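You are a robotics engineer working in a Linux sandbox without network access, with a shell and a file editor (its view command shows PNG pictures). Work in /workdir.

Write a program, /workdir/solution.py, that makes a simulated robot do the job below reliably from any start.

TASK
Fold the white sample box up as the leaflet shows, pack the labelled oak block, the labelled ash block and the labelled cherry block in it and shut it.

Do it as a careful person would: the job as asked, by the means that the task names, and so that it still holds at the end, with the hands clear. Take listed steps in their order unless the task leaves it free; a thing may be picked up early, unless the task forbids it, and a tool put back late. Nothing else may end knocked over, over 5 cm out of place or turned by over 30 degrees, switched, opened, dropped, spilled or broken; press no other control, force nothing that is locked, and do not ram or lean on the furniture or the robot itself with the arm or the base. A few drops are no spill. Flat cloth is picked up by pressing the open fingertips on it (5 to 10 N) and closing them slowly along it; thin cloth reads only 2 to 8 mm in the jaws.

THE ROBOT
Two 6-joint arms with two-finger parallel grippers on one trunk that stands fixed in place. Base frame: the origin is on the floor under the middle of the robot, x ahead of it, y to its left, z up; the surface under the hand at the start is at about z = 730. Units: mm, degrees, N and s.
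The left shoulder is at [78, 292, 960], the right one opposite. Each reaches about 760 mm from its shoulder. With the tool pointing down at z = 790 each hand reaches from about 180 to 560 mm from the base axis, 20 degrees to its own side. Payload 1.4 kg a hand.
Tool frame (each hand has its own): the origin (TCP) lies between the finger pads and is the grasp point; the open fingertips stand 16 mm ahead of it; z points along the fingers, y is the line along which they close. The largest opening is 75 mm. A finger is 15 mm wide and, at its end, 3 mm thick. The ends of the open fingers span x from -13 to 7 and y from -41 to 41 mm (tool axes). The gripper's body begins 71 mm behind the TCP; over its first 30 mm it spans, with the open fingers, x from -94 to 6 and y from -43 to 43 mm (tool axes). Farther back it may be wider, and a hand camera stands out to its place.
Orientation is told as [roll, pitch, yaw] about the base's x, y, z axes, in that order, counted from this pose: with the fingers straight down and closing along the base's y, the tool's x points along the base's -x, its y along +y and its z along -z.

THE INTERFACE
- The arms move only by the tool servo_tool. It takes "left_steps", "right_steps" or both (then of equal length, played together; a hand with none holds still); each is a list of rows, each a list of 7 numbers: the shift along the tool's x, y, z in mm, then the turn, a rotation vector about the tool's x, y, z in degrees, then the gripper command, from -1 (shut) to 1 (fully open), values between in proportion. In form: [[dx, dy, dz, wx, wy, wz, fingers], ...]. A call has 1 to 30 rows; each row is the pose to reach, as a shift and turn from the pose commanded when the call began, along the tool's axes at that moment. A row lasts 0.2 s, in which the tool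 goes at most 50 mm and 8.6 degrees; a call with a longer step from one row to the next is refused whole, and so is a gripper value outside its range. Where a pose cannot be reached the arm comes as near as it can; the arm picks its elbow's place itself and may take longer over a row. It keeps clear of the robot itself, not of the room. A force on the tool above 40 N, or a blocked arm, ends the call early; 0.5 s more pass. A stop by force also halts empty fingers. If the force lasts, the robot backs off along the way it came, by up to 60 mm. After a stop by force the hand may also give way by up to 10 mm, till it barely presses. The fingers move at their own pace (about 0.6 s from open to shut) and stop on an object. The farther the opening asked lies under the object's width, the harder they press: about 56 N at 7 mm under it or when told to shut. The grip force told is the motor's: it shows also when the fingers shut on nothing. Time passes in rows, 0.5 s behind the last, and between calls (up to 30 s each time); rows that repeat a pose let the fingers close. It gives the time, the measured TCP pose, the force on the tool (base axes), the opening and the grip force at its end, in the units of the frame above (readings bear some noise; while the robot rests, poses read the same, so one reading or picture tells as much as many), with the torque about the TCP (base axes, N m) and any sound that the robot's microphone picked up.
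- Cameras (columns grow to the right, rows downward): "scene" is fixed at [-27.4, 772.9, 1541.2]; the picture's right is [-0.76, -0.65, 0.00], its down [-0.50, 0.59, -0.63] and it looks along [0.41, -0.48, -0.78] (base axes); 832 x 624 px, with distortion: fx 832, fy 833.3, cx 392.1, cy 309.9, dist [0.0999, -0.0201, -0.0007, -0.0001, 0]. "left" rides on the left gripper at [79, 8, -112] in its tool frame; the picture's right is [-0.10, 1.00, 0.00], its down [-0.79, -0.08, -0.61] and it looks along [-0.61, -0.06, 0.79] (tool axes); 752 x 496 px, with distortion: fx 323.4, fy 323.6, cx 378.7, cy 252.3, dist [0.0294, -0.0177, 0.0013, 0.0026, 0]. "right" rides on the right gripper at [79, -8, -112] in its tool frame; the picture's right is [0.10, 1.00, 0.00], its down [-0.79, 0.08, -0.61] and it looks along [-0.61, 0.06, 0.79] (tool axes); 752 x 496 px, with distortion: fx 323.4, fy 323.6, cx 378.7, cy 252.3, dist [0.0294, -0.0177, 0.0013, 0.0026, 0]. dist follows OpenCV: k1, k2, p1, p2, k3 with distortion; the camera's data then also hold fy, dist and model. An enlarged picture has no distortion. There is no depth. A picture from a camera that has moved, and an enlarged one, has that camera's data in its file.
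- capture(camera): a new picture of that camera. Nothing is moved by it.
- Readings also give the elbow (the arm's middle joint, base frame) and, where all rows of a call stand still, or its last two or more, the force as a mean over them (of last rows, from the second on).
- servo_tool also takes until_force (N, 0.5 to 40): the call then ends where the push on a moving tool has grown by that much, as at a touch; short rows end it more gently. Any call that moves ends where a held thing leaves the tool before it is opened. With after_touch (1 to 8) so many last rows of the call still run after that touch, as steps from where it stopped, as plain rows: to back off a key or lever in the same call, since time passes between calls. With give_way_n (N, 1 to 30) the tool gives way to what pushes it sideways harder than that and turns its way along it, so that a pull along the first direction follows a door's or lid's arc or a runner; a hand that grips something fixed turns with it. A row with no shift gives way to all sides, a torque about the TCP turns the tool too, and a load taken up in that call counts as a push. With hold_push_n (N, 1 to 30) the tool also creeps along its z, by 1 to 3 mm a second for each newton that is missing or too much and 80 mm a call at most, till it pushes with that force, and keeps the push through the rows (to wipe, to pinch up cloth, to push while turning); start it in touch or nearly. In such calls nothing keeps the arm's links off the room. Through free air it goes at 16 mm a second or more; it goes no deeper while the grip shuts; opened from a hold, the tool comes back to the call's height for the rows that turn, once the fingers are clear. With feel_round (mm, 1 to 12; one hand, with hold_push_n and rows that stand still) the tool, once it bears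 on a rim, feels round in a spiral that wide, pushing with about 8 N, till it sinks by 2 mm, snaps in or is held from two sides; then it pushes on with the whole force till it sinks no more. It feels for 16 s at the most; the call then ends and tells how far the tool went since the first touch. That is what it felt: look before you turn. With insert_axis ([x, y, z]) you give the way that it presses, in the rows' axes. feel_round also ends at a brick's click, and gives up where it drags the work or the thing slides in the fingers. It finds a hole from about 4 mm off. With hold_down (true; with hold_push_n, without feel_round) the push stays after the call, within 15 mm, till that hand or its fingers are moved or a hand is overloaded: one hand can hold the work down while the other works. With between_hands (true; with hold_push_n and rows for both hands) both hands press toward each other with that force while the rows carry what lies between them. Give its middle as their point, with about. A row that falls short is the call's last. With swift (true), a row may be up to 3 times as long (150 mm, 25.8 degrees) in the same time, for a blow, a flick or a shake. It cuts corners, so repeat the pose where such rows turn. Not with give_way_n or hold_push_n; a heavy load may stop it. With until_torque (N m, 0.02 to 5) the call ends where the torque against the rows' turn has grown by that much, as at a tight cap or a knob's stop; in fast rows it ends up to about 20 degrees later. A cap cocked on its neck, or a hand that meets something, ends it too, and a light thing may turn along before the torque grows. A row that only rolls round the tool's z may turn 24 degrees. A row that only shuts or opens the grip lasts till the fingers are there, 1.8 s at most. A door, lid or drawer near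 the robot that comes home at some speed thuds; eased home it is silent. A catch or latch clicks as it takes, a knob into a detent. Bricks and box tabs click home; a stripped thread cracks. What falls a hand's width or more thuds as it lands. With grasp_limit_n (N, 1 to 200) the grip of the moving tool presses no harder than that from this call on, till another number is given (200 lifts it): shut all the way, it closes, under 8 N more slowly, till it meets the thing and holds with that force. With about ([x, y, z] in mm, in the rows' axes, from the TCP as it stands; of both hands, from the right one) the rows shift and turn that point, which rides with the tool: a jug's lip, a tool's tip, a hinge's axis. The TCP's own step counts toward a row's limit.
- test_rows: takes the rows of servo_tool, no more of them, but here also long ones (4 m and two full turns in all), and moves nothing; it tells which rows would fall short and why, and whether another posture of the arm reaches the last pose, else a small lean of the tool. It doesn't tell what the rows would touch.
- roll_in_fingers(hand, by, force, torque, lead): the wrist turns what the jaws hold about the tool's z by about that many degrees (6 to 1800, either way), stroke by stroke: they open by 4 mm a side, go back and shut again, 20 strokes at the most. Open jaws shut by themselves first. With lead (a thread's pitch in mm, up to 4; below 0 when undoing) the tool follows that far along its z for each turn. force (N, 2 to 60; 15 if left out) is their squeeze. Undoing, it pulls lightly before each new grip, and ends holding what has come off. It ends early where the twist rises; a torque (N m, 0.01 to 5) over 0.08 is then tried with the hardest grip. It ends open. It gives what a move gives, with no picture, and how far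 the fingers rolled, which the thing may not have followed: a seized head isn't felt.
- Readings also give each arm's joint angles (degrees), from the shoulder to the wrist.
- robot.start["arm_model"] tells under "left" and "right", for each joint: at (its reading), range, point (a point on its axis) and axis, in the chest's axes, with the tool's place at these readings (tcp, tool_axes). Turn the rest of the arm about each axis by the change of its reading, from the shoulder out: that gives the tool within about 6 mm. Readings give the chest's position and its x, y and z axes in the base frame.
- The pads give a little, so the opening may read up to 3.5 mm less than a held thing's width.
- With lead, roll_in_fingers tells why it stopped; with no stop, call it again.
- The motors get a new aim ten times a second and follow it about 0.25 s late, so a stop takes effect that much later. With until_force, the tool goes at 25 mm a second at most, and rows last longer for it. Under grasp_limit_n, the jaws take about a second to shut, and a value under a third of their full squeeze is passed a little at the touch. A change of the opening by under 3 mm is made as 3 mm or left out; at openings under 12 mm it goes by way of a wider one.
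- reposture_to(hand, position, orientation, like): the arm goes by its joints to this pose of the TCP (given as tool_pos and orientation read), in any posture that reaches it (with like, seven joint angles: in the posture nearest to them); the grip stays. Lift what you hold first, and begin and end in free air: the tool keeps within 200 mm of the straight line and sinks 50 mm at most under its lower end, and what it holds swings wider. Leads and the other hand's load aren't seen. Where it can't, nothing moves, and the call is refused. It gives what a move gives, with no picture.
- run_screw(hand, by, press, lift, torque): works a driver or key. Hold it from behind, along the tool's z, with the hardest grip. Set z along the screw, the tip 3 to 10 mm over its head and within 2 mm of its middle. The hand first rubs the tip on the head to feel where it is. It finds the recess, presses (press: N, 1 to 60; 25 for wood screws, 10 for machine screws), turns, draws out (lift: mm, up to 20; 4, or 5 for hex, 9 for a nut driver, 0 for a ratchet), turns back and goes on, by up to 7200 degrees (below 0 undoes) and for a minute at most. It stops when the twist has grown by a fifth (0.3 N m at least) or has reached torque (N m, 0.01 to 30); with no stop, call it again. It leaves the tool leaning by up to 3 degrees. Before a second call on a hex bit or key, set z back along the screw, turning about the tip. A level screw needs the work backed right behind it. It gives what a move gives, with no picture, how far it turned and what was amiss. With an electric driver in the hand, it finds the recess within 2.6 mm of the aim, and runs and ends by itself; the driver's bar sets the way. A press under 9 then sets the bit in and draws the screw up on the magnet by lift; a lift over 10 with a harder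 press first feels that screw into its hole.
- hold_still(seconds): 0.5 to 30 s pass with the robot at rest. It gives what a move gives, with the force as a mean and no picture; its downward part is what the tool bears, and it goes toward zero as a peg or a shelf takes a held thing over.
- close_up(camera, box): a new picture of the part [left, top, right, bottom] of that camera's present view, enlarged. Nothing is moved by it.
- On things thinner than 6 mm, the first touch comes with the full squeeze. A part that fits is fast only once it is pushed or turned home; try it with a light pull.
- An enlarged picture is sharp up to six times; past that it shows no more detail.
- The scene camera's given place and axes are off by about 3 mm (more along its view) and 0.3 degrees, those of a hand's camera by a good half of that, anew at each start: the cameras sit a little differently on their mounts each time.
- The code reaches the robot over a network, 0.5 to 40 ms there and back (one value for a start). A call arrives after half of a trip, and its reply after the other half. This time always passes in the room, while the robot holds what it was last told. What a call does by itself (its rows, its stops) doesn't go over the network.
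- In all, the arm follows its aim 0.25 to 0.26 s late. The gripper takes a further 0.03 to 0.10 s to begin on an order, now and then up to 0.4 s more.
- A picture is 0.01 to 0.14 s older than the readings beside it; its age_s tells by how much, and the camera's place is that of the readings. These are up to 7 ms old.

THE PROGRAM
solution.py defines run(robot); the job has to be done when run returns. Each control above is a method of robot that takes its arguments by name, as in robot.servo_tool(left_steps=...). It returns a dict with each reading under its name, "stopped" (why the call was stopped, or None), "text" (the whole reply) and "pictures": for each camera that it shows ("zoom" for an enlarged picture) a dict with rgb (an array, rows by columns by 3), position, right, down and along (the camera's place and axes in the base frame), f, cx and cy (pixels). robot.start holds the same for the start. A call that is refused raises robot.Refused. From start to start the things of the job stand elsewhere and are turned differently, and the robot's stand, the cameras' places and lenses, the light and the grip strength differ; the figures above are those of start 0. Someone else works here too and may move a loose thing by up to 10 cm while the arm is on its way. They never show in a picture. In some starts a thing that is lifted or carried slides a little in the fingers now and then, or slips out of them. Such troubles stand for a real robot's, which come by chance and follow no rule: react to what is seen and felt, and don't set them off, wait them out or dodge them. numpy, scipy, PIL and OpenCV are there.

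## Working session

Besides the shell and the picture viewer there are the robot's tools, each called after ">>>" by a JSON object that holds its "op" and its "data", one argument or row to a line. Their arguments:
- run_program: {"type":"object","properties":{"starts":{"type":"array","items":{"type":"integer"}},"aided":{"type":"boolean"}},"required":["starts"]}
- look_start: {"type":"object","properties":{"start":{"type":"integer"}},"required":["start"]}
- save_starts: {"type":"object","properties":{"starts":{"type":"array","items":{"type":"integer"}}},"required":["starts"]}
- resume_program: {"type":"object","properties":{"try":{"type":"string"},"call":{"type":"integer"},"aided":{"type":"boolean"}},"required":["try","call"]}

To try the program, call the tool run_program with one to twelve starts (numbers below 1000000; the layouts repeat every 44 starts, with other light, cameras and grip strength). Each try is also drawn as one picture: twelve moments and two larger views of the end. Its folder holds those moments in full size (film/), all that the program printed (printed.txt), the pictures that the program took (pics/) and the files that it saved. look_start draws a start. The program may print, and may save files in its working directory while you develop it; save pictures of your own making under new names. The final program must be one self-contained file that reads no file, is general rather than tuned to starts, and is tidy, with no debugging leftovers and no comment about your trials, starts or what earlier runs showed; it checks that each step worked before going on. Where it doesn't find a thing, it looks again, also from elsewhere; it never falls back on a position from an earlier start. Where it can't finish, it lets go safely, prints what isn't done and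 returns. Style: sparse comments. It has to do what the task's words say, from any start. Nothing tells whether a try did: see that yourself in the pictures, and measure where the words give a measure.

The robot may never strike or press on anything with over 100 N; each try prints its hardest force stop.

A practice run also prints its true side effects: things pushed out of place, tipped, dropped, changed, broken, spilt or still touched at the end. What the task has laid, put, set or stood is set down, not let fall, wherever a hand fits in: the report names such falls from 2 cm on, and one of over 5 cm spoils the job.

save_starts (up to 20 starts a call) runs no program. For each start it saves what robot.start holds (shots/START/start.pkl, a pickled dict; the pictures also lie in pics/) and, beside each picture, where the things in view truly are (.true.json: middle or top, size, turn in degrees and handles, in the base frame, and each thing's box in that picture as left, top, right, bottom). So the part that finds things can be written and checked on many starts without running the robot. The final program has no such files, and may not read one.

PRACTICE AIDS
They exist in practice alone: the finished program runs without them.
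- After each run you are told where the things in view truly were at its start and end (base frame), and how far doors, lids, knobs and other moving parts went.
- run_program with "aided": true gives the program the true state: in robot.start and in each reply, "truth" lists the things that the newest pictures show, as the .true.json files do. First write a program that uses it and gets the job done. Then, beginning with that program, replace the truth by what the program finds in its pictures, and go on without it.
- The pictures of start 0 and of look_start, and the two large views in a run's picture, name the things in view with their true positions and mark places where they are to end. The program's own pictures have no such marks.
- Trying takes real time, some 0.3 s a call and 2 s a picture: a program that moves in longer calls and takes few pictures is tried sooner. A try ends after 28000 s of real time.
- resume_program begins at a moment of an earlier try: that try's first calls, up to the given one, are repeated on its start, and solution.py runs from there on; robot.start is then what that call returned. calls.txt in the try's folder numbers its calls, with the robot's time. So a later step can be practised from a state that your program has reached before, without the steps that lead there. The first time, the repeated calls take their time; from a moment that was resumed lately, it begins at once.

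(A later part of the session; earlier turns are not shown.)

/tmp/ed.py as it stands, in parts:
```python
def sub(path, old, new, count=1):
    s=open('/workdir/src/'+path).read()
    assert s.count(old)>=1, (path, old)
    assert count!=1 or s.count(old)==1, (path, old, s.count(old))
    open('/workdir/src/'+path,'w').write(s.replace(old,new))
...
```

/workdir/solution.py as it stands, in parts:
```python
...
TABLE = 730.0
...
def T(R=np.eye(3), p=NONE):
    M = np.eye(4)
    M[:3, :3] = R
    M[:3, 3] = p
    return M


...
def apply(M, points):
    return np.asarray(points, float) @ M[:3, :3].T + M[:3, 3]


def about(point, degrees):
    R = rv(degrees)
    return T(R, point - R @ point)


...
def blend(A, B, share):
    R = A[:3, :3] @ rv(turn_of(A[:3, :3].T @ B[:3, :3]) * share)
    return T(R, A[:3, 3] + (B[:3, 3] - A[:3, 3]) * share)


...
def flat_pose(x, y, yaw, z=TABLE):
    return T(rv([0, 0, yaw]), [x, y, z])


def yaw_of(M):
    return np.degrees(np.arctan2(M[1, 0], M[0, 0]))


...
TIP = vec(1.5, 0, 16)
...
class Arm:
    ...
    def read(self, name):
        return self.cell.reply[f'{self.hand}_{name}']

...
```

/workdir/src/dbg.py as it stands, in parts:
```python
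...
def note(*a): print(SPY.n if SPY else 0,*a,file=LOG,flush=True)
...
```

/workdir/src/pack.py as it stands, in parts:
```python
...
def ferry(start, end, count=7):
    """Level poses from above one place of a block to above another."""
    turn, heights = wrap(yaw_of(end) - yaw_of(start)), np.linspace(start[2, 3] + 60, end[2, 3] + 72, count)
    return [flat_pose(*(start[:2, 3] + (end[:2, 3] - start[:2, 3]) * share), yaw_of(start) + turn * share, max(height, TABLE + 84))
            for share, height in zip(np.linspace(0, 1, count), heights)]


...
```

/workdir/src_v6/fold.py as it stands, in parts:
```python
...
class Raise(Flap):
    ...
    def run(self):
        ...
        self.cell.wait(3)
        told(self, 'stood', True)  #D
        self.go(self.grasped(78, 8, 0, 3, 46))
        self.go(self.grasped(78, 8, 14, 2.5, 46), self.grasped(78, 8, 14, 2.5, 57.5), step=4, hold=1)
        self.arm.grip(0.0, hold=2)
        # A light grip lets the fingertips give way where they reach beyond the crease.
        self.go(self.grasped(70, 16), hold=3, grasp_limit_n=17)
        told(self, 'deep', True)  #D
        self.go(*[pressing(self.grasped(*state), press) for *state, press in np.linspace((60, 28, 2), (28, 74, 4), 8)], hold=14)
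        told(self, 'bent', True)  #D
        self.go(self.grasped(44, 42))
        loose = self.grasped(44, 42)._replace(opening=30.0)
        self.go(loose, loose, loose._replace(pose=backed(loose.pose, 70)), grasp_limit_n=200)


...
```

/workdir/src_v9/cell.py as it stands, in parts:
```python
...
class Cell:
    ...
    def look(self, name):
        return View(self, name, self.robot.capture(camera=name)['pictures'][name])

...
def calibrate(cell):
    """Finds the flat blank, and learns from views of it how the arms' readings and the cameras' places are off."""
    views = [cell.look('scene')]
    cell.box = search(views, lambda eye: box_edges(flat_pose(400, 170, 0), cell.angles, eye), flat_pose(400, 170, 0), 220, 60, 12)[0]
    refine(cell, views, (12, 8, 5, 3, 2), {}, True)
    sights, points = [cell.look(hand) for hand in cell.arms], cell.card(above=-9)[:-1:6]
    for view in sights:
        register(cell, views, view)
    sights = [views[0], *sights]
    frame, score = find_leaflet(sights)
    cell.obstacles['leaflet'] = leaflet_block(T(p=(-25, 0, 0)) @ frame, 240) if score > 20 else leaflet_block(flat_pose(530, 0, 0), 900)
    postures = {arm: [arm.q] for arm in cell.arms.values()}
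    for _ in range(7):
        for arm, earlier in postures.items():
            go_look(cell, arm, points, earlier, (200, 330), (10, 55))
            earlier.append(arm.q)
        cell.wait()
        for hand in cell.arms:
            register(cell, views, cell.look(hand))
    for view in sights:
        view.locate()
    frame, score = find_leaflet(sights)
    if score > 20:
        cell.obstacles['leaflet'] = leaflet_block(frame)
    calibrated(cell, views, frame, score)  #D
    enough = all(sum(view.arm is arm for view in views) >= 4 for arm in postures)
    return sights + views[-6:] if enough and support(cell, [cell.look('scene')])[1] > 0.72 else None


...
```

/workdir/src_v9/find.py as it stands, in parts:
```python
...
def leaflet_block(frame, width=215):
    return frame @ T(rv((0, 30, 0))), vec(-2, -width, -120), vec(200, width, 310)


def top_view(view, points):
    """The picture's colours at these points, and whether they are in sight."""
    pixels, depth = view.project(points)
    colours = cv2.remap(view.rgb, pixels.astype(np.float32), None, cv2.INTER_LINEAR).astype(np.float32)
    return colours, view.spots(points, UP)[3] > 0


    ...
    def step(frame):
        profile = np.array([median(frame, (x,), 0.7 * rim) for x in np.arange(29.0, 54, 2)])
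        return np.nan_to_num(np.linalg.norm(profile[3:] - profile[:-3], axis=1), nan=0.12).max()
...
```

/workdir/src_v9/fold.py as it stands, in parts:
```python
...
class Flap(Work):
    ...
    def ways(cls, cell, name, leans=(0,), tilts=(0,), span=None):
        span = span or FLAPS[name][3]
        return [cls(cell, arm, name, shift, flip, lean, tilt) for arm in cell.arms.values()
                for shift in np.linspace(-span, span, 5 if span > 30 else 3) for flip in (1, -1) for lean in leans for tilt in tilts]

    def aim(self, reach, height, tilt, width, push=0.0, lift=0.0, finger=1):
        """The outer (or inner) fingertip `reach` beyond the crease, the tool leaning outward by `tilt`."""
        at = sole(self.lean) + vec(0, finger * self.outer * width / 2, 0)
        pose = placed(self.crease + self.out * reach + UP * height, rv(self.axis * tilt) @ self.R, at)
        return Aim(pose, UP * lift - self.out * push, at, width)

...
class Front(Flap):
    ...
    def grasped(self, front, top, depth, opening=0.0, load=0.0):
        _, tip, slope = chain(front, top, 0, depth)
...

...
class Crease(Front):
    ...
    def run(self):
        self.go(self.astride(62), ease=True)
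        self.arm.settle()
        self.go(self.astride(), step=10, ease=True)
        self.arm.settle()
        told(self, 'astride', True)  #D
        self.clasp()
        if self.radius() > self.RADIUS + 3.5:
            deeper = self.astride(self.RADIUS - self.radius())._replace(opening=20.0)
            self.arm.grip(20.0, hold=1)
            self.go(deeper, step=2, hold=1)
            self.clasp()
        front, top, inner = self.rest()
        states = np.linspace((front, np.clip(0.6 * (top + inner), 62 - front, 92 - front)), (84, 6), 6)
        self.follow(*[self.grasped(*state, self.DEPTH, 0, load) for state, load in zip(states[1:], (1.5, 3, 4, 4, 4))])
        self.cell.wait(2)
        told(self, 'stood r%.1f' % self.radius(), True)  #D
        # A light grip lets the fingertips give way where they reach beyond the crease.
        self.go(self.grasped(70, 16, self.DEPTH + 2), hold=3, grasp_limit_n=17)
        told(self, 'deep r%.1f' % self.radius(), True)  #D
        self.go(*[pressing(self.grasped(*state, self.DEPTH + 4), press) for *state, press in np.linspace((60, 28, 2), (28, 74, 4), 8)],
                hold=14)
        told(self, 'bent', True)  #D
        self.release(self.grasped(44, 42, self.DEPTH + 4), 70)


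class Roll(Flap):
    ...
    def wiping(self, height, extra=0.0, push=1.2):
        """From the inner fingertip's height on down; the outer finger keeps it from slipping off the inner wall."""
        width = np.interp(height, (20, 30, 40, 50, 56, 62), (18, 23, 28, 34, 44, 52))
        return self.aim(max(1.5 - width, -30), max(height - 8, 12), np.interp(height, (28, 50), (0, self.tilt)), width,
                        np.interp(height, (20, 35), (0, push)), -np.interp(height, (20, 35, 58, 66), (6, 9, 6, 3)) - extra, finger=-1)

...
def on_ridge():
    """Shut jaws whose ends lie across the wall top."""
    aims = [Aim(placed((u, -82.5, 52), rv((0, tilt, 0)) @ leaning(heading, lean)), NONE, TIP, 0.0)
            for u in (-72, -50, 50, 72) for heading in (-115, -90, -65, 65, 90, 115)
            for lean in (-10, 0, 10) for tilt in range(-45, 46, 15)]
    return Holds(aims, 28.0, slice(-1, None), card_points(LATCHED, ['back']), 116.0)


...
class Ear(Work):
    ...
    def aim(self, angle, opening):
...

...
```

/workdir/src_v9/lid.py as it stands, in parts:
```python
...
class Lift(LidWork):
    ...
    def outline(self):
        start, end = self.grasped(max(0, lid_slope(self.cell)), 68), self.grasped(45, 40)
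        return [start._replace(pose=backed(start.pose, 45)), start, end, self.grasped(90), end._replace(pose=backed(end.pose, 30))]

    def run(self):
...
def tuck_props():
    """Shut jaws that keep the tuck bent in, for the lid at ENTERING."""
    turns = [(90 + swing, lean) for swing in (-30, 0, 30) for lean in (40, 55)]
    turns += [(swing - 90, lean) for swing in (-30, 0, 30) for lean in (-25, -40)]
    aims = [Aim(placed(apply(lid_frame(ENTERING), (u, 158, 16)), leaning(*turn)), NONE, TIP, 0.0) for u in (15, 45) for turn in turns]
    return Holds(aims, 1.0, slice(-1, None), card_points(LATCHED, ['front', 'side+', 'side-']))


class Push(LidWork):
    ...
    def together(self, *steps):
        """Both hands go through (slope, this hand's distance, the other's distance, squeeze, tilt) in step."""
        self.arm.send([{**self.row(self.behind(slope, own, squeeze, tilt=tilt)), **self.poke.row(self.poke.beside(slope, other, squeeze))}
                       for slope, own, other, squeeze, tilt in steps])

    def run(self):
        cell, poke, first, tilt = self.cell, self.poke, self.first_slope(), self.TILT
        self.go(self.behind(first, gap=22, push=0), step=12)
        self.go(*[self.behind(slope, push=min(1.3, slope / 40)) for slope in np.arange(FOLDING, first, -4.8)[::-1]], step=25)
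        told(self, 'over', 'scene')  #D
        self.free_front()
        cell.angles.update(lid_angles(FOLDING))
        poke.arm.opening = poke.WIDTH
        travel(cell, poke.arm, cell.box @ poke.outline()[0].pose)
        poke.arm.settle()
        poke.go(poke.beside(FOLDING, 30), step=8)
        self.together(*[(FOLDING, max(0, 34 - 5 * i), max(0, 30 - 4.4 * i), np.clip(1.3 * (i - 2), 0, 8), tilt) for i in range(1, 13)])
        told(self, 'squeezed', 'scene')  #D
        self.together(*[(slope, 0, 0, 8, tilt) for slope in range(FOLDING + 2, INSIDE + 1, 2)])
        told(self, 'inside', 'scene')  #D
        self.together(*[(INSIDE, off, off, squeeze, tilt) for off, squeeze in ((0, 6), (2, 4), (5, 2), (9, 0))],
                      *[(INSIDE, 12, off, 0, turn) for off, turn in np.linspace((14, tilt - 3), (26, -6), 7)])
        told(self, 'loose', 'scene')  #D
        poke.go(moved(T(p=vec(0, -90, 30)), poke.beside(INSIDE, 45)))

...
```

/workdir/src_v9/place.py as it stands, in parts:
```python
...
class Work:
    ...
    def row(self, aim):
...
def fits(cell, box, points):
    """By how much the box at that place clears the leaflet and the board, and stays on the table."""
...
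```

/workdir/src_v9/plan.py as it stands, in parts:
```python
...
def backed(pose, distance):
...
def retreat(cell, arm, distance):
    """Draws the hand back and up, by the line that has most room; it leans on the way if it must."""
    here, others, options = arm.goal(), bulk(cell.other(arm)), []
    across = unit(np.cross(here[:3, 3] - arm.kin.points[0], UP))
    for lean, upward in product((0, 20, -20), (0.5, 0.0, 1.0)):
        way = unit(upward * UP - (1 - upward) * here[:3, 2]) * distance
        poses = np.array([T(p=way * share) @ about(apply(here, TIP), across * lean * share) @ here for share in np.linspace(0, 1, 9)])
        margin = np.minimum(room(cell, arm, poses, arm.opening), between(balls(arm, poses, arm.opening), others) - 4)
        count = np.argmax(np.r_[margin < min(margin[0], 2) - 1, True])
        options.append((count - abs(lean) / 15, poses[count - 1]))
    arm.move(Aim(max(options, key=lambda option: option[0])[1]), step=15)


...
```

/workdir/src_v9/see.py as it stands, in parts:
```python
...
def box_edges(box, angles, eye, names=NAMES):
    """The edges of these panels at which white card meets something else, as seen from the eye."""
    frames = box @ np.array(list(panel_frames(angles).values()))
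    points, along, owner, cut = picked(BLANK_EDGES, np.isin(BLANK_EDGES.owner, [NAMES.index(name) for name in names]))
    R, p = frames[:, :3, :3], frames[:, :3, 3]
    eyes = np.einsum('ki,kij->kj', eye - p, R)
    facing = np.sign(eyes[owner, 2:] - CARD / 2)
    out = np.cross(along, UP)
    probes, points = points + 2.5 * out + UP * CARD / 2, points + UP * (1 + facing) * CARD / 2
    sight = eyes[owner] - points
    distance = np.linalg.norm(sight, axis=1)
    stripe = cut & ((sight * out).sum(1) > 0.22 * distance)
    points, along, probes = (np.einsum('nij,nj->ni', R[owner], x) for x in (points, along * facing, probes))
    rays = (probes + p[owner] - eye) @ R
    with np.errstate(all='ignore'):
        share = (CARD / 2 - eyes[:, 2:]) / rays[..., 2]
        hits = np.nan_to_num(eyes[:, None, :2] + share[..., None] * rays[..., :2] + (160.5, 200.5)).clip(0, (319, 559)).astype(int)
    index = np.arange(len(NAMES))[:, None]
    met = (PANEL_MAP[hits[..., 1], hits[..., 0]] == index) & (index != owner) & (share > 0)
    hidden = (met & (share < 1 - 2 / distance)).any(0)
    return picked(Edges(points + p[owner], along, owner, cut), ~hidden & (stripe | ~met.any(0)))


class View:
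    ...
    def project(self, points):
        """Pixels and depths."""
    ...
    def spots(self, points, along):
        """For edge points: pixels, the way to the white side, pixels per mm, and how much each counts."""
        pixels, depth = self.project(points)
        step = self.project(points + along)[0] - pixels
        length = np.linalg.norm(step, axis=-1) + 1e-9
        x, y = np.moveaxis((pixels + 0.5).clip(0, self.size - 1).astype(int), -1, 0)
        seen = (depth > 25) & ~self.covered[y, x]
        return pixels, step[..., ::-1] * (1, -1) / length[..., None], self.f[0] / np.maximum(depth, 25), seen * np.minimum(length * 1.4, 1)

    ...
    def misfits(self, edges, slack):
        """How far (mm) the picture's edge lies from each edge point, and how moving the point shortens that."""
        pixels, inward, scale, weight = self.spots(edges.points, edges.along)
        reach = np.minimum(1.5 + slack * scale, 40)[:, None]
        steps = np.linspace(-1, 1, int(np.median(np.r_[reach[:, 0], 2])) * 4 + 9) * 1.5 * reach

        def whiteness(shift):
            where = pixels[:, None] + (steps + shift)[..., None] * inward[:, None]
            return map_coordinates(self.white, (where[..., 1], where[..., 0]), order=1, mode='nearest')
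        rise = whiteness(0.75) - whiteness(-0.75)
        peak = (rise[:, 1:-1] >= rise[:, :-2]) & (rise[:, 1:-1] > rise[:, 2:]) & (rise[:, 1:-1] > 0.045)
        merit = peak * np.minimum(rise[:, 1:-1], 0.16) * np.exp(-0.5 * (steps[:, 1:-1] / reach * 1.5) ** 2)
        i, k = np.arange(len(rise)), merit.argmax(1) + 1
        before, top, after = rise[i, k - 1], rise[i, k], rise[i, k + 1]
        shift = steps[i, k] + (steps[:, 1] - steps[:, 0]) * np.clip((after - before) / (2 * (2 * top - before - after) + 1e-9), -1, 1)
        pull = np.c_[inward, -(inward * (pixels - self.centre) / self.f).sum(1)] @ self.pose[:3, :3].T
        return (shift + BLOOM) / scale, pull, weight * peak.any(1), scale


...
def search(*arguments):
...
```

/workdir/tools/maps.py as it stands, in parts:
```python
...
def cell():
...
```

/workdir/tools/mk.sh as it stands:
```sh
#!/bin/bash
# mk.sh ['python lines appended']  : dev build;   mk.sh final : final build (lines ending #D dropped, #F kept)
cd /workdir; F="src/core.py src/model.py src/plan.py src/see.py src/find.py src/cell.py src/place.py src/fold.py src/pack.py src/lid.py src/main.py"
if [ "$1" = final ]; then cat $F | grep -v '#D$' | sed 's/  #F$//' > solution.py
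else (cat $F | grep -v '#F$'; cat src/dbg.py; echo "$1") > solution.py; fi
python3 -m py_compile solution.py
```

```bash
cd /workdir; grep -v '#D$' src/place.py | sed -n '/^class Holds/,$p'; grep -n -A8 "^def places" src/*.py
```

```text
class Holds:
    """The aims at which the other hand may press on the box while the work is at these points of its outline."""

    def __init__(self, aims, press, during=slice(None), card=None, lead=102.0):
        self.aims, self.press, self.during, self.card, self.lead = aims, press, during, card, lead
        self.stack = stacked([pressing(aim, 1.0) for aim in aims])
        self.spots = np.array([apply(aim.pose, aim.at) for aim in aims])

    def reachable(self, cell, box, arm):
        aims = moved(box, self.stack._replace(force=self.stack.force * self.press))
        near = np.flatnonzero(arm.kin.inverse(aims.pose)[1] > 0)
        aims = Aim(*(column[near] for column in aims))
        press = self.press * np.minimum(1, self.lead / loaded(cell, arm, aims)[2])
        margin, led, _ = loaded(cell, arm, aims._replace(force=aims.force * press[:, None] / self.press))
        cost = 5 * np.arccos(-aims.pose[:, 2, 2].clip(-1, 1)) + self.press / 30 * (self.press - press)
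        good = np.flatnonzero(margin > 0)
        return near[good], margin[good], cost[good], press[good], balls(arm, aims.pose[good], aims.opening[good]), led[good]

    def best(self, reachable, work, own, ahead, card, ceiling, floor):
        index, margin, cost, press, centres, led = reachable
        best, own, ahead = (floor, None), own[self.during], ahead[self.during]
        if not len(index):
            return best
        margin = np.minimum(margin, between(centres, own) - 8)
        cost = cost + (work.strain(self.spots[index]) if self.card is None else 0)
        for i in np.argsort(cost - capped(margin))[:60]:
            if min(ceiling, capped(margin[i]) - cost[i]) <= best[0]:
                break
            m = min(margin[i], 2 * apart(centres[i:i + 1], card)[0],
                    between(np.array([led[i], centres[i], centres[i] + 28 * UP]), np.r_[own, ahead]).min() - 4)
            if min(ceiling, capped(m) - cost[i]) > best[0]:
                best = min(ceiling, capped(m) - cost[i]), self.aims[index[i]]._replace(force=-UP * press[i])
        return best


def standing_on(spots, press):
    return Holds(footholds(spots, HOLD_WIDTH), press)


class Job:
    """The ways of doing one job, and what the other hand has to do meanwhile."""

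    def __init__(self, cell, works, moving=(), sweep=(), *holds):
        self.cell, self.works, self.holds = cell, works, holds
        self.outlines = {arm: stacked([aim for work in works if work.arm is arm for aim in work.outline()])
                         for arm in {work.arm for work in works}}
        self.still = card_points(cell.angles, [name for name in PANELS if name not in moving])
        self.swept = np.concatenate([self.still] + [card_points({**cell.angles, **angles}, moving) for angles in sweep])

    def rate_works(self, box):
        rated = []
        for arm, outline in self.outlines.items():
            works = [work for work in self.works if work.arm is arm]
            aims = moved(box, outline)
            margin, led, lead = loaded(self.cell, arm, aims)
            centres = balls(arm, aims.pose, aims.opening)
            margin = np.minimum(margin, (125 - lead) / 2).reshape(len(works), -1).min(1)
            for work, m, own, ahead in zip(works, margin, np.split(centres, len(works)), np.split(led, len(works))):
                if m > 0:
                    m = min(m, 3 * apart(own, apply(box, self.still)).min() + 10)
                rated.append((capped(m) - work.cost - work.blame(), work, own, ahead))
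        return sorted(rated, key=lambda item: -item[0])

    def rate(self, box, only=None):
        best, reachable = Choice(-99.0, None, ()), {}
        for score, work, own, ahead in self.rate_works(box)[:16]:
            if score <= best.score or only not in (None, work):
                continue
            other, chosen = self.cell.other(work.arm), []
            for holds in self.holds:
                if (holds, other) not in reachable:
                    reachable[holds, other] = holds.reachable(self.cell, box, other)
                card = apply(box, self.swept if holds.card is None else holds.card)
                score, hold = holds.best(reachable[holds, other], work, own, ahead, card, score, best.score)
                if hold is None:
                    break
                chosen.append(hold)
            else:
                best = Choice(score, work, chosen)
        return best


class Both:
    """A job that is to be done where the next one has room too."""

    def __init__(self, first, second):
        self.first, self.second = first, second

    def rate(self, box):
        choice = self.first.rate(box)
        return choice if choice.score < -10 else choice._replace(score=min(choice.score, self.second.rate(box).score))


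def fits(cell, box, points):
    """By how much the box at that place clears the leaflet and the board, and stays on the table."""
    points = apply(box, points)
    margins = [outside(apply(inv(frame), points), low, high).min() for frame, low, high in cell.obstacles.values()]
    return min(margins + [apply(box, (0, 50, 0))[0] - cell.table_edge - 50])


def better_place(cell, job, least):
    """The nearest place for the box where the job has room to spare."""
    points = card_points(cell.angles, above=-9)[:-1:3]
    here = vec(*cell.box[:2, 3], yaw_of(cell.box))
    yaws = range(-36, 37, 9) if standing(cell) else here[2:]
    grid = np.array([(x, y, yaw) for x in range(330, 520, 15) for y in range(0, 300, 25) for yaw in yaws], float)
    grid = grid[np.argsort(np.linalg.norm((grid - here) * (1, 0.6, 2.2), axis=1))]
    best, tried = (least, None), []
    for place in grid:
        box = flat_pose(*place)
        margin = fits(cell, box, points)
        if margin < 12 or any(np.abs((place - p) / (16, 26, 10)).max() < 1 and s < -25 for p, s in tried):
            continue
        if min(fits(cell, blend(cell.box, box, share), points) for share in (0.33, 0.67)) < min(6, fits(cell, cell.box, points) - 3):
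            continue
        score = job.rate(box).score
        tried.append((place, score))
        score = min(score, 1.3 * margin)
        if score > best[0]:
            best = (score, box)
        if best[1] is not None and best[0] > 21 - len(tried) / 12 or len(tried) > 200:
            break
    return best[1]


def standing(cell):
    return [name for name in ('side+', 'side-') if cell.angles[name] > 50]


def best_on_way(cell, job, goal):
    """Of the job's ways, the one with most room while the box goes to the goal."""
    scores = {}
    for share in (0, 0.5, 1):
        for score, work, *_ in job.rate_works(blend(cell.box, goal, share)):
            scores[work] = min(score, scores.get(work, 99))
    return max(scores.items(), key=lambda item: item[1])


class Wall(Work):
    """Grasps a side wall from above, and leaves it as upright as it will stay."""

    def __init__(self, cell, arm, name, along, flip, lean):
        super().__init__(cell, arm, along, flip, lean)
        self.name, self.side, self.cost = name, np.sign(PANELS[name][1][0]), abs(lean) / 8 + abs(along) / 20
        self.grasp = placed((self.side * 96.5, along, 26 if cell.locked else 19), leaning(90 * flip, lean), sole(lean))

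    @classmethod
    def ways(cls, cell, name, leans):
        return [cls(cell, arm, name, along, flip, lean)
                for arm in cell.arms.values() for along in (-35, 0, 35) for flip in (1, -1) for lean in leans]

    def aim(self, angle=90.0, opening=1.0):
        return Aim(about(vec(self.side * 96.5, 0, 1.5), (0, self.side * (90 - angle), 0)) @ self.grasp, NONE, NONE, opening)

    def astride(self, height):
        splay = 47 * cos(self.cell.angles[self.name])
        opening = abs(splay) + (28 if self.cell.locked else 36)
        return moved(T(p=(self.side * splay / 2, 0, height)), self.aim(90, opening))

    def outline(self):
        return [self.astride(55), self.astride(0)]

    def take(self):
        self.go(self.astride(36), self.astride(0), step=15, ease=True)
        self.go(self.aim(90, 14), hold=1, grasp_limit_n=200)
        self.arm.grip(0.0, grasp_limit_n=45)
        if self.arm.read('opening') > 8:
            raise Trouble('the jaws have not closed on the wall')

    def leave(self):
        angle = 90 if self.cell.locked else 96
        self.go(self.aim(angle), hold=1)
        self.go(self.aim(angle, 28), hold=1)
        self.go(lifted(self.aim(90, 28), 60), step=15)

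    def run(self):
        self.take()
        self.leave()


def gripping(cell, name):
    return Job(cell, Wall.ways(cell, name, (-30, -15, 0, 15, 30)), [name])


def carry(cell, goal):
    """Takes the box by a standing side and slides it to the goal, or as far toward it as a hand can."""
    jobs = [gripping(cell, name) for name in standing(cell)]
    for share in (1.0, 0.6, 0.3):
        end = blend(cell.box, goal, share)
        wall, score = max((best_on_way(cell, job, end) for job in jobs), key=lambda option: option[1])
        if score > 2:
            break
    else:
        return slide(cell, goal)
    park(cell, cell.other(wall.arm))
    wall.come()
    wall.take()
    cell.box = end
    wall.go(wall.aim(), step=15, turn=4, ease=True)
    wall.arm.settle()
    wall.leave()


class Slide(Work):
    """Shifts the box under two fingertips, which can't turn it."""
    PRESS = 8.0

    def __init__(self, cell, arm, hold):
        super().__init__(cell, arm)
        self.hold, self.cost = hold, 20 + 20 * hold.pose[2, 2]

    def outline(self):
        return [lifted(self.hold, 30), pressing(self.hold, self.PRESS)]


def slide(cell, goal):
    way = goal[:3, 3] - cell.box[:3, 3]
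    end, holds = T(p=1.15 * way) @ cell.box, footholds([(0, 0), (0, 40), (0, -30)], 70, (0, 15, 25, 35))
    hand, score = best_on_way(cell, Job(cell, [Slide(cell, arm, hold) for arm in cell.arms.values() for hold in holds]), end)
    if score < -3:
        raise Trouble('the box is out of reach')
    park(cell, cell.other(hand.arm))
    hand.come()
    hand.stand(hand.hold, hand.PRESS)
    cell.box = end
    hand.go(pressing(hand.hold, hand.PRESS, 2.8 * way / max(np.linalg.norm(way), 6) @ end[:3, :3]), step=12, hold=1)
    hand.step_off(hand.hold, 60)
    cell.box = T(p=-0.15 * way) @ end


def let_go(cell):
    for arm in cell.arms.values():
        arm.brace, arm.laden = None, False
    for arm in sorted(cell.arms.values(), key=lambda arm: np.linalg.norm(arm.force)):
        if apply(arm.pose(), TIP)[2] < TABLE + 60 or apart(balls(arm, arm.pose()[None], arm.opening), cell.card()) < 5:
            with suppress(Trouble):
                arm.move(Aim(arm.pose()))
            with suppress(Trouble):
                arm.grip(75.0, hold=1, grasp_limit_n=200)
            with suppress(Trouble):
                retreat(cell, arm, 70)


def attempt(cell, action, *worked):
    """Whether the action ran through; lets go if not, and looks at what has come of it."""
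    try:
        action()
        through = True
    except Trouble as trouble:
        let_go(cell)
        through = False
    check(cell, *worked)
    return through


def arrange(cell, job, least=8.0):
    """How to do the job; the box is slid elsewhere first if the arms have too little room."""
    for _ in range(5):
        choice = job.rate(cell.box)
        goal = None if choice.score >= least else better_place(cell, job, choice.score + 3)
        if goal is None:
            break
        attempt(cell, lambda: (carry if standing(cell) else slide)(cell, goal), *standing(cell))
        least -= 1.5
    else:
        choice = job.rate(cell.box)
    if choice.score < -4 - 6 * cell.failures.total():
        raise Trouble('the arms have no room at the box')
    cell.chosen = choice.work.key
    return choice


def perform(cell, job, worked, least=4.0):
    _, work, holds = arrange(cell, job, least)
    return attempt(cell, lambda: work.perform(*holds), *worked)
src/see.py:178:def places(views, edges, frame, span, turn, step):
src/see.py-179-    """The places for a rigid thing within a span and turn of the frame, the best first; edges tells its edges from an eye."""
src/see.py-180-    xs, ys = (np.arange(-(s // step), s // step + 1) * step for s in np.broadcast_to(span, 2))
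src/see.py-181-    shifts = np.stack(np.meshgrid(xs, ys, [0.0]), -1).reshape(-1, 1, 3)
src/see.py-182-    yaws = np.linspace(-turn, turn, 2 * int(np.ceil(turn * 3.5 / step)) + 1)
src/see.py-183-    scores = np.zeros((len(yaws), len(shifts)))
src/see.py-184-    for view in views:
src/see.py-185-        points, along = edges(view.eye)[:2]
src/see.py-186-        some = slice(None, None, 1 + len(points) // 90)
```

```bash
cd /workdir; sed -n 186,200p src/see.py; cat > /tmp/e12.py <<'EOF'
exec(open('/workdir/tools/ed.py').read())
sub('place.py',"    except Trouble as trouble:\n        note('TROUBLE'","    except Trouble:  #F\n    except Trouble as trouble:  #D\n        note('TROUBLE'")
sub('find.py',"    pixels, depth = view.project(points)\n    colours = cv2.remap(view.rgb, pixels.astype(np.float32), None,","    colours = cv2.remap(view.rgb, view.project(points)[0].astype(np.float32), None,")
sub('plan.py',"poses = np.array([T(p=way * share) @ about(apply(here, TIP), across * lean * share) @ here for share in np.linspace(0, 1, 9)])",
 "poses = np.array([T(p=way * share) @ about(apply(here, TIP), across * lean * share) @ here\n                          for share in np.linspace(0, 1, 9)])")
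sub('see.py',"hits = np.nan_to_num(eyes[:, None, :2] + share[..., None] * rays[..., :2] + (160.5, 200.5)).clip(0, (319, 559)).astype(int)",
 "hits = eyes[:, None, :2] + share[..., None] * rays[..., :2]\n        hits = np.nan_to_num(hits + (160.5, 200.5)).clip(0, (319, 559)).astype(int)")
sub('see.py',"        return pixels, step[..., ::-1] * (1, -1) / length[..., None], self.f[0] / np.maximum(depth, 25), seen * np.minimum(length * 1.4, 1)",
 "        normals = step[..., ::-1] * (1, -1) / length[..., None]\n        return pixels, normals, self.f[0] / np.maximum(depth, 25), seen * np.minimum(length * 1.4, 1)")
sub('see.py',"        shift = steps[i, k] + (steps[:, 1] - steps[:, 0]) * np.clip((after - before) / (2 * (2 * top - before - after) + 1e-9), -1, 1)",
 "        vertex = np.clip((after - before) / (2 * (2 * top - before - after) + 1e-9), -1, 1)\n        shift = steps[i, k] + (steps[:, 1] - steps[:, 0]) * vertex")
sub('cell.py',"""    views = [cell.look('scene')]
    cell.box = search(views, lambda eye: box_edges(flat_pose(400, 170, 0), cell.angles, eye), flat_pose(400, 170, 0), 220, 60, 12)[0]""",
"""    views, middle = [cell.look('scene')], flat_pose(400, 170, 0)
    cell.box = search(views, lambda eye: box_edges(middle, cell.angles, eye), middle, 220, 60, 12)[0]""")
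sub('cell.py',"    cell.obstacles['leaflet'] = leaflet_block(T(p=(-25, 0, 0)) @ frame, 240) if score > 20 else leaflet_block(flat_pose(530, 0, 0), 900)",
"    roughly = (T(p=(-25, 0, 0)) @ frame, 240) if score > 20 else (flat_pose(530, 0, 0), 900)\n    cell.obstacles['leaflet'] = leaflet_block(*roughly)")
sub('place.py',"        if min(fits(cell, blend(cell.box, box, share), points) for share in (0.33, 0.67)) < min(6, fits(cell, cell.box, points) - 3):",
"        on_way = min(fits(cell, blend(cell.box, box, share), points) for share in (0.33, 0.67))\n        if on_way < min(6, fits(cell, cell.box, points) - 3):")
sub('fold.py',"5 if span > 30 else 3) for flip in (1, -1) for lean in leans for tilt in tilts]","5 if span > 30 else 3)\n                for flip in (1, -1) for lean in leans for tilt in tilts]")
sub('fold.py',"press) for *state, press in np.linspace((60, 28, 2), (28, 74, 4), 8)],\n                hold=14)","press)\n                  for *state, press in np.linspace((60, 28, 2), (28, 74, 4), 8)], hold=14)")
sub('fold.py',"""        return self.aim(max(1.5 - width, -30), max(height - 8, 12), np.interp(height, (28, 50), (0, self.tilt)), width,
                        np.interp(height, (20, 35), (0, push)), -np.interp(height, (20, 35, 58, 66), (6, 9, 6, 3)) - extra, finger=-1)""",
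"""        press = np.interp(height, (20, 35, 58, 66), (6, 9, 6, 3)) + extra
        return self.aim(max(1.5 - width, -30), max(height - 8, 12), np.interp(height, (28, 50), (0, self.tilt)), width,
                        np.interp(height, (20, 35), (0, push)), -press, finger=-1)""")
sub('pack.py',"""    return [flat_pose(*(start[:2, 3] + (end[:2, 3] - start[:2, 3]) * share), yaw_of(start) + turn * share, max(height, TABLE + 84))
""","""    return [flat_pose(*blend(start, end, share)[:2, 3], yaw_of(start) + turn * share, max(height, TABLE + 84))
""")
sub('lid.py',"        return [start._replace(pose=backed(start.pose, 45)), start, end, self.grasped(90), end._replace(pose=backed(end.pose, 30))]",
"        return [start._replace(pose=backed(start.pose, 45)), start, end, self.grasped(90),\n                end._replace(pose=backed(end.pose, 30))]")
sub('lid.py',"NONE, TIP, 0.0) for u in (15, 45) for turn in turns]","NONE, TIP, 0.0)\n            for u in (15, 45) for turn in turns]")
sub('lid.py',"tilt=tilt)), **self.poke.row(","tilt=tilt)),\n                        **self.poke.row(")
sub('lid.py',"0, 8), tilt) for i in range(1, 13)])","0, 8), tilt)\n                        for i in range(1, 13)])")
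EOF
python3 /tmp/e12.py; tools/mk.sh final; awk 'length>130 {print FNR": "$0}' solution.py; grep -v '#D$' src/see.py
```

```text
        some = slice(None, None, 1 + len(points) // 90)
        for row, yaw in zip(scores, yaws):
            M = about(frame[:3, 3], UP * yaw)
            row += some.step * view.score(apply(M, points[some]) + shifts, along[some] @ M[:3, :3].T, 0.7 * step, 0.35)
    while True:
        i, k = np.unravel_index(scores.argmax(), scores.shape)
        yield T(p=shifts[k, 0]) @ about(frame[:3, 3], UP * yaws[i]) @ frame, scores[i, k]
        scores[np.ix_(np.abs(yaws - yaws[i]) < 0.7 * step, np.abs(shifts - shifts[k]).max((1, 2)) < 1.5 * step)] = -np.inf


def search(*arguments):
    return next(places(*arguments))


SLIP = {'scene': np.repeat([0.3, 0.02], 3), 'left': np.repeat([0.8, 0.13], 3), 'right': np.repeat([0.8, 0.13], 3)}

# ---------------------------------------------------------------- seeing

# Points on edges, the way along each (the face lies to its left), and what they belong to.
Edges = namedtuple('Edges', 'points along owner cut')


def edges_of(outline, owner=0, creases=(), spacing=7.0, hole=False):
    a = np.array(outline, float)
    b = np.roll(a, -1, 0)
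    sense = np.sign(np.sum(a[:, 0] * b[:, 1] - a[:, 1] * b[:, 0])) * (-1 if hole else 1)
    rows = []
    for i, (p, q) in enumerate(zip(a, b)):
        count = int(np.linalg.norm(q - p) / spacing)
        rows += [((*(p + (q - p) * (k + 1) / (count + 1)), 0), (*(sense * unit(q - p)), 0), owner, i not in creases)
                 for k in range(count)]
    return rows


def gathered(rows):
    return Edges(*map(np.array, zip(*rows)))


def picked(table, index):
    return type(table)(*(column[index] for column in table))


def panel_map():
    plan = np.full((560, 320), -1, np.int16)
    for i, panel in enumerate(PANELS.values()):
        cv2.fillPoly(plan, [np.round((np.array(panel[3]) + (160, 200)) * 16).astype(np.int32)], i, shift=4)
    return plan


BLOOM = 0.25  # pixels by which white spreads
NAMES = list(PANELS)
PANEL_MAP = panel_map()
BLANK_EDGES = gathered([row for i, panel in enumerate(PANELS.values()) for row in edges_of(panel[3], i, panel[4])]
                       + [row for slot in SLOTS for row in edges_of(slot, hole=True)])
CARRIES = np.array([[name in family(crease) for crease in CREASES] for name in NAMES])


def box_edges(box, angles, eye, names=NAMES):
    """The edges of these panels at which white card meets something else, as seen from the eye."""
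    frames = box @ np.array(list(panel_frames(angles).values()))
    points, along, owner, cut = picked(BLANK_EDGES, np.isin(BLANK_EDGES.owner, [NAMES.index(name) for name in names]))
    R, p = frames[:, :3, :3], frames[:, :3, 3]
    eyes = np.einsum('ki,kij->kj', eye - p, R)
    facing = np.sign(eyes[owner, 2:] - CARD / 2)
    out = np.cross(along, UP)
    probes, points = points + 2.5 * out + UP * CARD / 2, points + UP * (1 + facing) * CARD / 2
    sight = eyes[owner] - points
    distance = np.linalg.norm(sight, axis=1)
    stripe = cut & ((sight * out).sum(1) > 0.22 * distance)
    points, along, probes = (np.einsum('nij,nj->ni', R[owner], x) for x in (points, along * facing, probes))
    rays = (probes + p[owner] - eye) @ R
    with np.errstate(all='ignore'):
        share = (CARD / 2 - eyes[:, 2:]) / rays[..., 2]
        hits = eyes[:, None, :2] + share[..., None] * rays[..., :2]
        hits = np.nan_to_num(hits + (160.5, 200.5)).clip(0, (319, 559)).astype(int)
    index = np.arange(len(NAMES))[:, None]
    met = (PANEL_MAP[hits[..., 1], hits[..., 0]] == index) & (index != owner) & (share > 0)
    hidden = (met & (share < 1 - 2 / distance)).any(0)
    return picked(Edges(points + p[owner], along, owner, cut), ~hidden & (stripe | ~met.any(0)))


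class View:
    """A picture, with the distance from each pixel to the nearest white edge of each direction."""
    BINS = 12

    def __init__(self, cell, name, picture):
        self.cell, self.name, self.arm, self.slip = cell, name, cell.arms.get(name), np.zeros(6)
        self.f, self.centre = vec(picture['f'], picture.get('fy', picture['f'])), vec(picture['cx'], picture['cy'])
        self.rgb, self.mount = np.ascontiguousarray(picture['rgb']), camera_pose(picture)
        self.size = vec(*self.rgb.shape[1::-1])
        if picture.get('dist') is not None:
            K = np.r_[np.c_[np.diag(self.f), self.centre], [UP]]
            maps = cv2.initUndistortRectifyMap(K, np.array(picture['dist']), None, K, self.rgb.shape[1::-1], cv2.CV_32F)
            self.rgb = cv2.remap(self.rgb, *maps, cv2.INTER_CUBIC, borderMode=cv2.BORDER_REPLICATE)
        if self.arm:
            self.q = self.arm.kin.inverse((self.mount @ inv(self.arm.mount))[None])[0][0]
            self.mount = self.arm.mount
        self.locate()
        logs = np.log(cv2.GaussianBlur(self.rgb.astype(np.float32), (0, 0), 0.8) + 15)
        self.white = logs[..., 2] - 0.72 * logs[..., 0]
        self.covered = self.cover()
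        self.distances = self.chamfer()

    def locate(self):
        self.carrier, self.axes, self.pivots = self.arm.kin.chain(self.q + self.arm.offset) if self.arm else (np.eye(4), 0, 0)
        error = self.cell.mount_errors[self.name] + self.slip
        self.pose = self.carrier @ T(rv(error[3:]) @ self.mount[:3, :3], self.mount[:3, 3] + error[:3])
        self.eye = self.pose[:3, 3]

    def reset(self):
        self.slip[:] = 0
        self.locate()

    def project(self, points):
        """Pixels and depths."""
        local = (points - self.eye) @ self.pose[:3, :3]
        return local[..., :2] / np.maximum(local[..., 2:], 1) * self.f + self.centre, local[..., 2]

    def cover(self):
        mask = np.zeros(self.white.shape, np.uint8)
        for arm in self.cell.arms.values():
            centres = balls(arm, arm.pose()[None], arm.read('opening'))[0]
            for centre, radius, pixel, depth in zip(centres, RADII, *self.project(centres)):
                if depth > radius + 8 and np.abs(pixel).max() < 5000:
                    size = self.f[0] * (radius + 2 + 5 * (arm is not self.arm)) * np.linalg.norm(centre - self.eye) / depth ** 2
                    cv2.circle(mask, tuple(np.round(pixel).astype(int).tolist()), int(size), 1, -1)
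        slab = np.stack(np.meshgrid(np.linspace(-150, 170, 17), np.linspace(-435, 435, 30), (810, 857)), -1).reshape(-1, 3)
        pixels, depth = self.project(slab)
        if (depth > 30).any():
            cv2.fillConvexPoly(mask, cv2.convexHull(pixels[depth > 30].astype(np.int32)), 1)
        mask[:3], mask[-3:], mask[:, :3], mask[:, -3:] = 1, 1, 1, 1
        return mask > 0

    def chamfer(self):
        dx, dy = (cv2.Sobel(self.white, cv2.CV_32F, *order) * 125 for order in ((1, 0), (0, 1)))
        edges = cv2.Canny(dx.astype(np.int16), dy.astype(np.int16), 26, 42, L2gradient=True) > 0
        rows, columns = np.nonzero(edges & ~self.covered)
        bins = np.arctan2(dy[rows, columns], dx[rows, columns]) / (2 * np.pi) * self.BINS
        maps = np.empty((self.BINS, *edges.shape), np.uint8)
        for k in range(self.BINS):
            mine, blank = np.abs(wrap(bins - k, self.BINS)) < 0.85, np.ones(edges.shape, np.uint8)
            blank[rows[mine], columns[mine]] = 0
            maps[k] = np.minimum(4 * cv2.distanceTransform(blank, cv2.DIST_L2, 3), 255)
        return maps

    def spots(self, points, along):
        """For edge points: pixels, the way to the white side, pixels per mm, and how much each counts."""
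        pixels, depth = self.project(points)
        step = self.project(points + along)[0] - pixels
        length = np.linalg.norm(step, axis=-1) + 1e-9
        x, y = np.moveaxis((pixels + 0.5).clip(0, self.size - 1).astype(int), -1, 0)
        seen = (depth > 25) & ~self.covered[y, x]
        normals = step[..., ::-1] * (1, -1) / length[..., None]
        return pixels, normals, self.f[0] / np.maximum(depth, 25), seen * np.minimum(length * 1.4, 1)

    def evidence(self, points, along, slack):
        """How well the picture bears each edge point out, give or take `slack` mm, and how much it counts."""
        pixels, inward, scale, weight = self.spots(points, along)
        x, y = np.moveaxis((pixels + 0.5).clip(0, self.size - 1).astype(int), -1, 0)
        k = np.round(np.arctan2(inward[..., 1], inward[..., 0]) / (2 * np.pi) * self.BINS).astype(int) % self.BINS
        return np.exp(-0.5 * (self.distances[k, y, x] / 4 / np.minimum(0.7 + slack * scale, 24)) ** 2), weight

    def score(self, points, along, slack, chance=0.3):
        found, weight = self.evidence(points, along, slack)
        return ((found - chance) * weight).sum(-1)

    def misfits(self, edges, slack):
        """How far (mm) the picture's edge lies from each edge point, and how moving the point shortens that."""
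        pixels, inward, scale, weight = self.spots(edges.points, edges.along)
        reach = np.minimum(1.5 + slack * scale, 40)[:, None]
        steps = np.linspace(-1, 1, int(np.median(np.r_[reach[:, 0], 2])) * 4 + 9) * 1.5 * reach

        def whiteness(shift):
            where = pixels[:, None] + (steps + shift)[..., None] * inward[:, None]
            return map_coordinates(self.white, (where[..., 1], where[..., 0]), order=1, mode='nearest')
        rise = whiteness(0.75) - whiteness(-0.75)
        peak = (rise[:, 1:-1] >= rise[:, :-2]) & (rise[:, 1:-1] > rise[:, 2:]) & (rise[:, 1:-1] > 0.045)
        merit = peak * np.minimum(rise[:, 1:-1], 0.16) * np.exp(-0.5 * (steps[:, 1:-1] / reach * 1.5) ** 2)
        i, k = np.arange(len(rise)), merit.argmax(1) + 1
        before, top, after = rise[i, k - 1], rise[i, k], rise[i, k + 1]
        vertex = np.clip((after - before) / (2 * (2 * top - before - after) + 1e-9), -1, 1)
        shift = steps[i, k] + (steps[:, 1] - steps[:, 0]) * vertex
        pull = np.c_[inward, -(inward * (pixels - self.centre) / self.f).sum(1)] @ self.pose[:3, :3].T
        return (shift + BLOOM) / scale, pull, weight * peak.any(1), scale


def camera_pose(picture):
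    return T(squared(np.array([picture['right'], picture['down'], picture['along']]).T), picture['position'])


def turning(points, pull, axes, pivots):
    """How much a degree about each axis moves each point along its pull."""
    return np.radians(np.cross(points, pull) @ axes.T + pull @ np.cross(pivots, axes).T)


def places(views, edges, frame, span, turn, step):
    """The places for a rigid thing within a span and turn of the frame, the best first; edges tells its edges from an eye."""
    xs, ys = (np.arange(-(s // step), s // step + 1) * step for s in np.broadcast_to(span, 2))
    shifts = np.stack(np.meshgrid(xs, ys, [0.0]), -1).reshape(-1, 1, 3)
    yaws = np.linspace(-turn, turn, 2 * int(np.ceil(turn * 3.5 / step)) + 1)
    scores = np.zeros((len(yaws), len(shifts)))
    for view in views:
        points, along = edges(view.eye)[:2]
        some = slice(None, None, 1 + len(points) // 90)
        for row, yaw in zip(scores, yaws):
            M = about(frame[:3, 3], UP * yaw)
            row += some.step * view.score(apply(M, points[some]) + shifts, along[some] @ M[:3, :3].T, 0.7 * step, 0.35)
    while True:
        i, k = np.unravel_index(scores.argmax(), scores.shape)
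        yield T(p=shifts[k, 0]) @ about(frame[:3, 3], UP * yaws[i]) @ frame, scores[i, k]
        scores[np.ix_(np.abs(yaws - yaws[i]) < 0.7 * step, np.abs(shifts - shifts[k]).max((1, 2)) < 1.5 * step)] = -np.inf


def search(*arguments):
    return next(places(*arguments))


SLIP = {'scene': np.repeat([0.3, 0.02], 3), 'left': np.repeat([0.8, 0.13], 3), 'right': np.repeat([0.8, 0.13], 3)}
MOUNT = {'scene': np.repeat([6.0, 0.4], 3), 'left': np.repeat([2.5, 0.2], 3), 'right': np.repeat([2.5, 0.2], 3)}


def refine(cell, views, slacks, leeway, calibrate=False, shift=30.0, names=NAMES):
    """Fits the box's place and creases to the views, with the arms' and cameras' errors if asked; gives the doubts left."""
    place, angles = vec(*cell.box[:2, 3], yaw_of(cell.box)), vec(*(cell.angles[name] for name in CREASES))
    unknowns = {'place': (place, place.copy(), shift * vec(1, 1, 0.3)),
                'angles': (angles, angles.copy(), vec(*(leeway.get(name, 0.01) for name in CREASES)))}
    for view in views:
        unknowns[view] = view.slip, 0.0, SLIP[view.name]
        if calibrate:
            unknowns[view.name] = cell.mount_errors[view.name], 0.0, MOUNT[view.name]
            if view.arm:
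                unknowns[view.arm] = view.arm.offset, 0.0, np.full(6, 1.5)
    ends = np.cumsum([len(values) for values, _, _ in unknowns.values()])
    column = {key: slice(end - len(unknowns[key][0]), end) for key, end in zip(unknowns, ends)}
    firmness = np.concatenate([spread for _, _, spread in unknowns.values()]) ** -2.0
    for slack in slacks:
        frames = panel_frames(cell.angles)
        hinges = [(cell.box @ frames[name], *PANELS[name][1:3]) for name in CREASES]
        axes = np.array([M[:3, :2] @ axis for M, _, axis in hinges])
        pivots = np.array([apply(M, (*point, CARD / 2)) for M, point, _ in hinges])
        rows, errors, weights, noises = [], [], [], []
        for view in views:
            edges = box_edges(cell.box, cell.angles, view.eye, names)
            error, pull, weight, scale = view.misfits(edges, slack)
            J, R = np.zeros((len(error), ends[-1])), view.carrier[:3, :3]
            J[:, column['place']] = np.c_[pull[:, :2], turning(edges.points, pull, UP[None], cell.box[None, :3, 3])]
            J[:, column['angles']] = turning(edges.points, pull, axes, pivots) * CARRIES[edges.owner]
            J[:, column[view]] = -np.c_[pull @ R, turning(edges.points, pull, R.T, view.eye[None])]
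            if calibrate:
                J[:, column[view.name]] = J[:, column[view]]
                if view.arm:
                    J[:, column[view.arm]] = -turning(edges.points, pull, view.axes, view.pivots)
            rows, errors, weights = rows + [J], errors + [error], weights + [weight]
            noises.append(0.4 / scale + np.where(edges.cut, 0.25, 1.5) + slack / 6)
        J, error, weight, noise = map(np.concatenate, (rows, errors, weights, noises))
        strain = np.concatenate([middle - values for values, middle, _ in unknowns.values()]) * firmness
        change = np.zeros(ends[-1])
        for wide in (4, 2, 1.5, 1, 1):
            weighted = J.T * (0.3 * weight / (noise ** 2 + ((error - J @ change) / wide) ** 2))
            information = weighted @ J + np.diag(firmness)
            change = np.linalg.solve(information, weighted @ error + strain)
        for key, (values, _, _) in unknowns.items():
            values += change[column[key]]
        cell.box = flat_pose(*place)
        cell.angles.update(zip(CREASES, angles))
        for view in views:
            view.locate()
    return dict(zip(['x', 'y', 'yaw'] + CREASES, np.sqrt(np.diag(np.linalg.inv(information)))))


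def support(cell, views, names=NAMES):
    """How many edge points of these panels the views bear out, and which share that is of those in sight."""
    found = total = 0.0
    for view in views:
        edges = box_edges(cell.box, cell.angles, view.eye, names)
        evidence, weight = view.evidence(edges.points, edges.along, np.where(edges.cut, 1.0, 2.5))
        found, total = found + evidence @ weight, total + weight.sum()
    return found, found / (total + 1e-6)


def register(cell, views, view):
    """Adds a view of the flat blank to those from which the arms' and cameras' errors are learnt."""
    view.locate()
    seen, score = search([view], lambda eye: box_edges(cell.box, cell.angles, eye), cell.box, 54, 10, 9)
    if score < 15:
        return
    back, R = cell.box @ inv(seen), view.carrier[:3, :3]
    view.slip[:] = np.r_[(apply(back, view.eye) - view.eye) @ R, turn_of(back[:3, :3]) @ R]
    view.locate()
    views.append(view)
    refine(cell, views, (9, 7, 5, 3, 2, 1.5), {}, True)
    if support(cell, [view])[1] < 0.6:
        views.pop().slip[:] = 0
        refine(cell, views, (7, 5, 3, 2, 1.5), {}, True)


def bent(name, angle):
    """The wall top is too narrow to be told from the inner wall, so the two share one bend."""
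    top = float(np.clip(0.8 * (angle - 8), 0, 87))
    return {'top': top, 'inner': angle - top} if name == 'inner' else {name: angle}


def bend_of(angles, name):
    return angles[name] + (angles['top'] if name == 'inner' else 0)


def scan(cell, views, angles, name, loose):
    """The angles of this crease, and of those beyond it, that the views bear out best."""
    def score(trial):
        return sum(view.score(*box_edges(cell.box, trial, view.eye, names)[:2], 2.0) for view in views)
    names = [other for other in NAMES if not any(other in family(crease) for crease in loose if crease in family(name)[1:])]
    now, options = bend_of(angles, name), [angles]
    if name in loose:
        low, high = (-90, 140) if 'ear' in name else (0, 190) if name == 'inner' else (-25, 140) if name == 'lid' else (0, 140)
        trials = np.arange(low, high, 1.5 if name == 'lid' else 3.0)
        options = [{**angles, **bent(name, angle)} for angle in trials]
        scores = np.r_[-np.inf, [score(option) for option in options] - 0.03 * np.abs(trials - now), -np.inf]
        peaks = np.flatnonzero((scores[1:-1] >= scores[:-2]) & (scores[1:-1] > scores[2:]) & (scores[1:-1] > scores.max() - 6))
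        options = [options[i] for i in sorted(peaks, key=lambda i: -scores[i + 1])[:3]]
        options += [{**angles, name: angle} for angle in (0.0, 20.0, 90.0) if name == 'back']
    for child in family(name)[1:]:
        if child != 'top' and PANELS[child][0] in (name, 'top'):
            options = [scan(cell, views, option, child, loose) for option in options]
    names = NAMES
    return max(options, key=score) if len(options) > 1 else options[0]


def locate(cell, views, names=NAMES):
    """Finds the box by these panels: near its last place or, if the views don't bear that out, farther off."""
    def edges(eye):
        return box_edges(cell.box, cell.angles, eye, names)
    last = cell.box
    near, score = cell.box, _ = search(views, edges, last, 20, 6, 4)
    refine(cell, views, (4, 2.5), {}, names=names)
    if support(cell, views, names)[1] < 0.72:
        far, rival = search(views, edges, search(views, edges, last, 130, 40, 10)[0], 12, 4, 4)
        cell.box = far if rival > score else near
        refine(cell, views, (4, 2.5), {}, names=names)


Fit = namedtuple('Fit', 'merit share box angles doubts')


def fit_creases(cell, views, worked):
    """Finds the creases of a box whose place is about known; those that were worked on may stand anyhow."""
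    loose = set(worked)
    for _ in range(2):
        for name in ('side+', 'side-', 'front', 'back'):
            cell.angles = dict(scan(cell, views, cell.angles, name, loose))
        leeway = {name: 10.0 if name in loose | {'top'} else 3.0 for name in CREASES if name not in cell.locked}
        doubts = refine(cell, views, (3, 2, 1.5), leeway)
        amiss = {name for name in set(leeway) - {'top'} for found, share in [support(cell, views, [name])]
                 if share < 0.5 and found > 8 * share + 1e-3}
        if amiss <= loose:
            break
        loose |= amiss
    found, share = support(cell, views)
    return Fit(found * (1 - 0.45 / max(share, 0.01)), share * (found > 60), cell.box, cell.angles, doubts)


def track(cell, views, worked):
    """Finds the box and its creases again; tries other places for it while the views don't bear the fit out."""
    box, angles = cell.box, dict(cell.angles)
    still = [name for name in NAMES if not any(name in family(crease) for crease in worked)]
    locate(cell, views, still)
    best = fit_creases(cell, views, worked)
    for names, span, turn, step in ((NAMES, 30, 9, 5), (NAMES, 130, 40, 10), (still, 130, 40, 10)):
        guess = {**angles, **{name: best.angles[name] for name in worked}}
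        options = places(views, lambda eye: box_edges(box, guess, eye, names), box, span, turn, step)
        for _ in range(3):
            if best.share > 0.72:
                break
            for view in views:
                view.reset()
            cell.box, cell.angles = next(options)[0], dict(guess)
            cell.box = search(views, lambda eye: box_edges(cell.box, guess, eye, names), cell.box, step, 0.3 * step, 2.5)[0]
            refine(cell, views, (3, 2), {}, names=names)
            best = max(best, fit_creases(cell, views, worked), key=lambda fit: fit.merit)
    cell.box, cell.angles = best.box, dict(best.angles)
    return best
```

```bash
cd /workdir; tools/mk.sh final; rm -rf src_v9; cp -r src src_v9; cp solution.py old/final_v9.py; grep -nE "note\(|SPY|peek\(|told\(|open\(|truth" solution.py | head; python3 -c "import solution"
```

```text
(no output)
```

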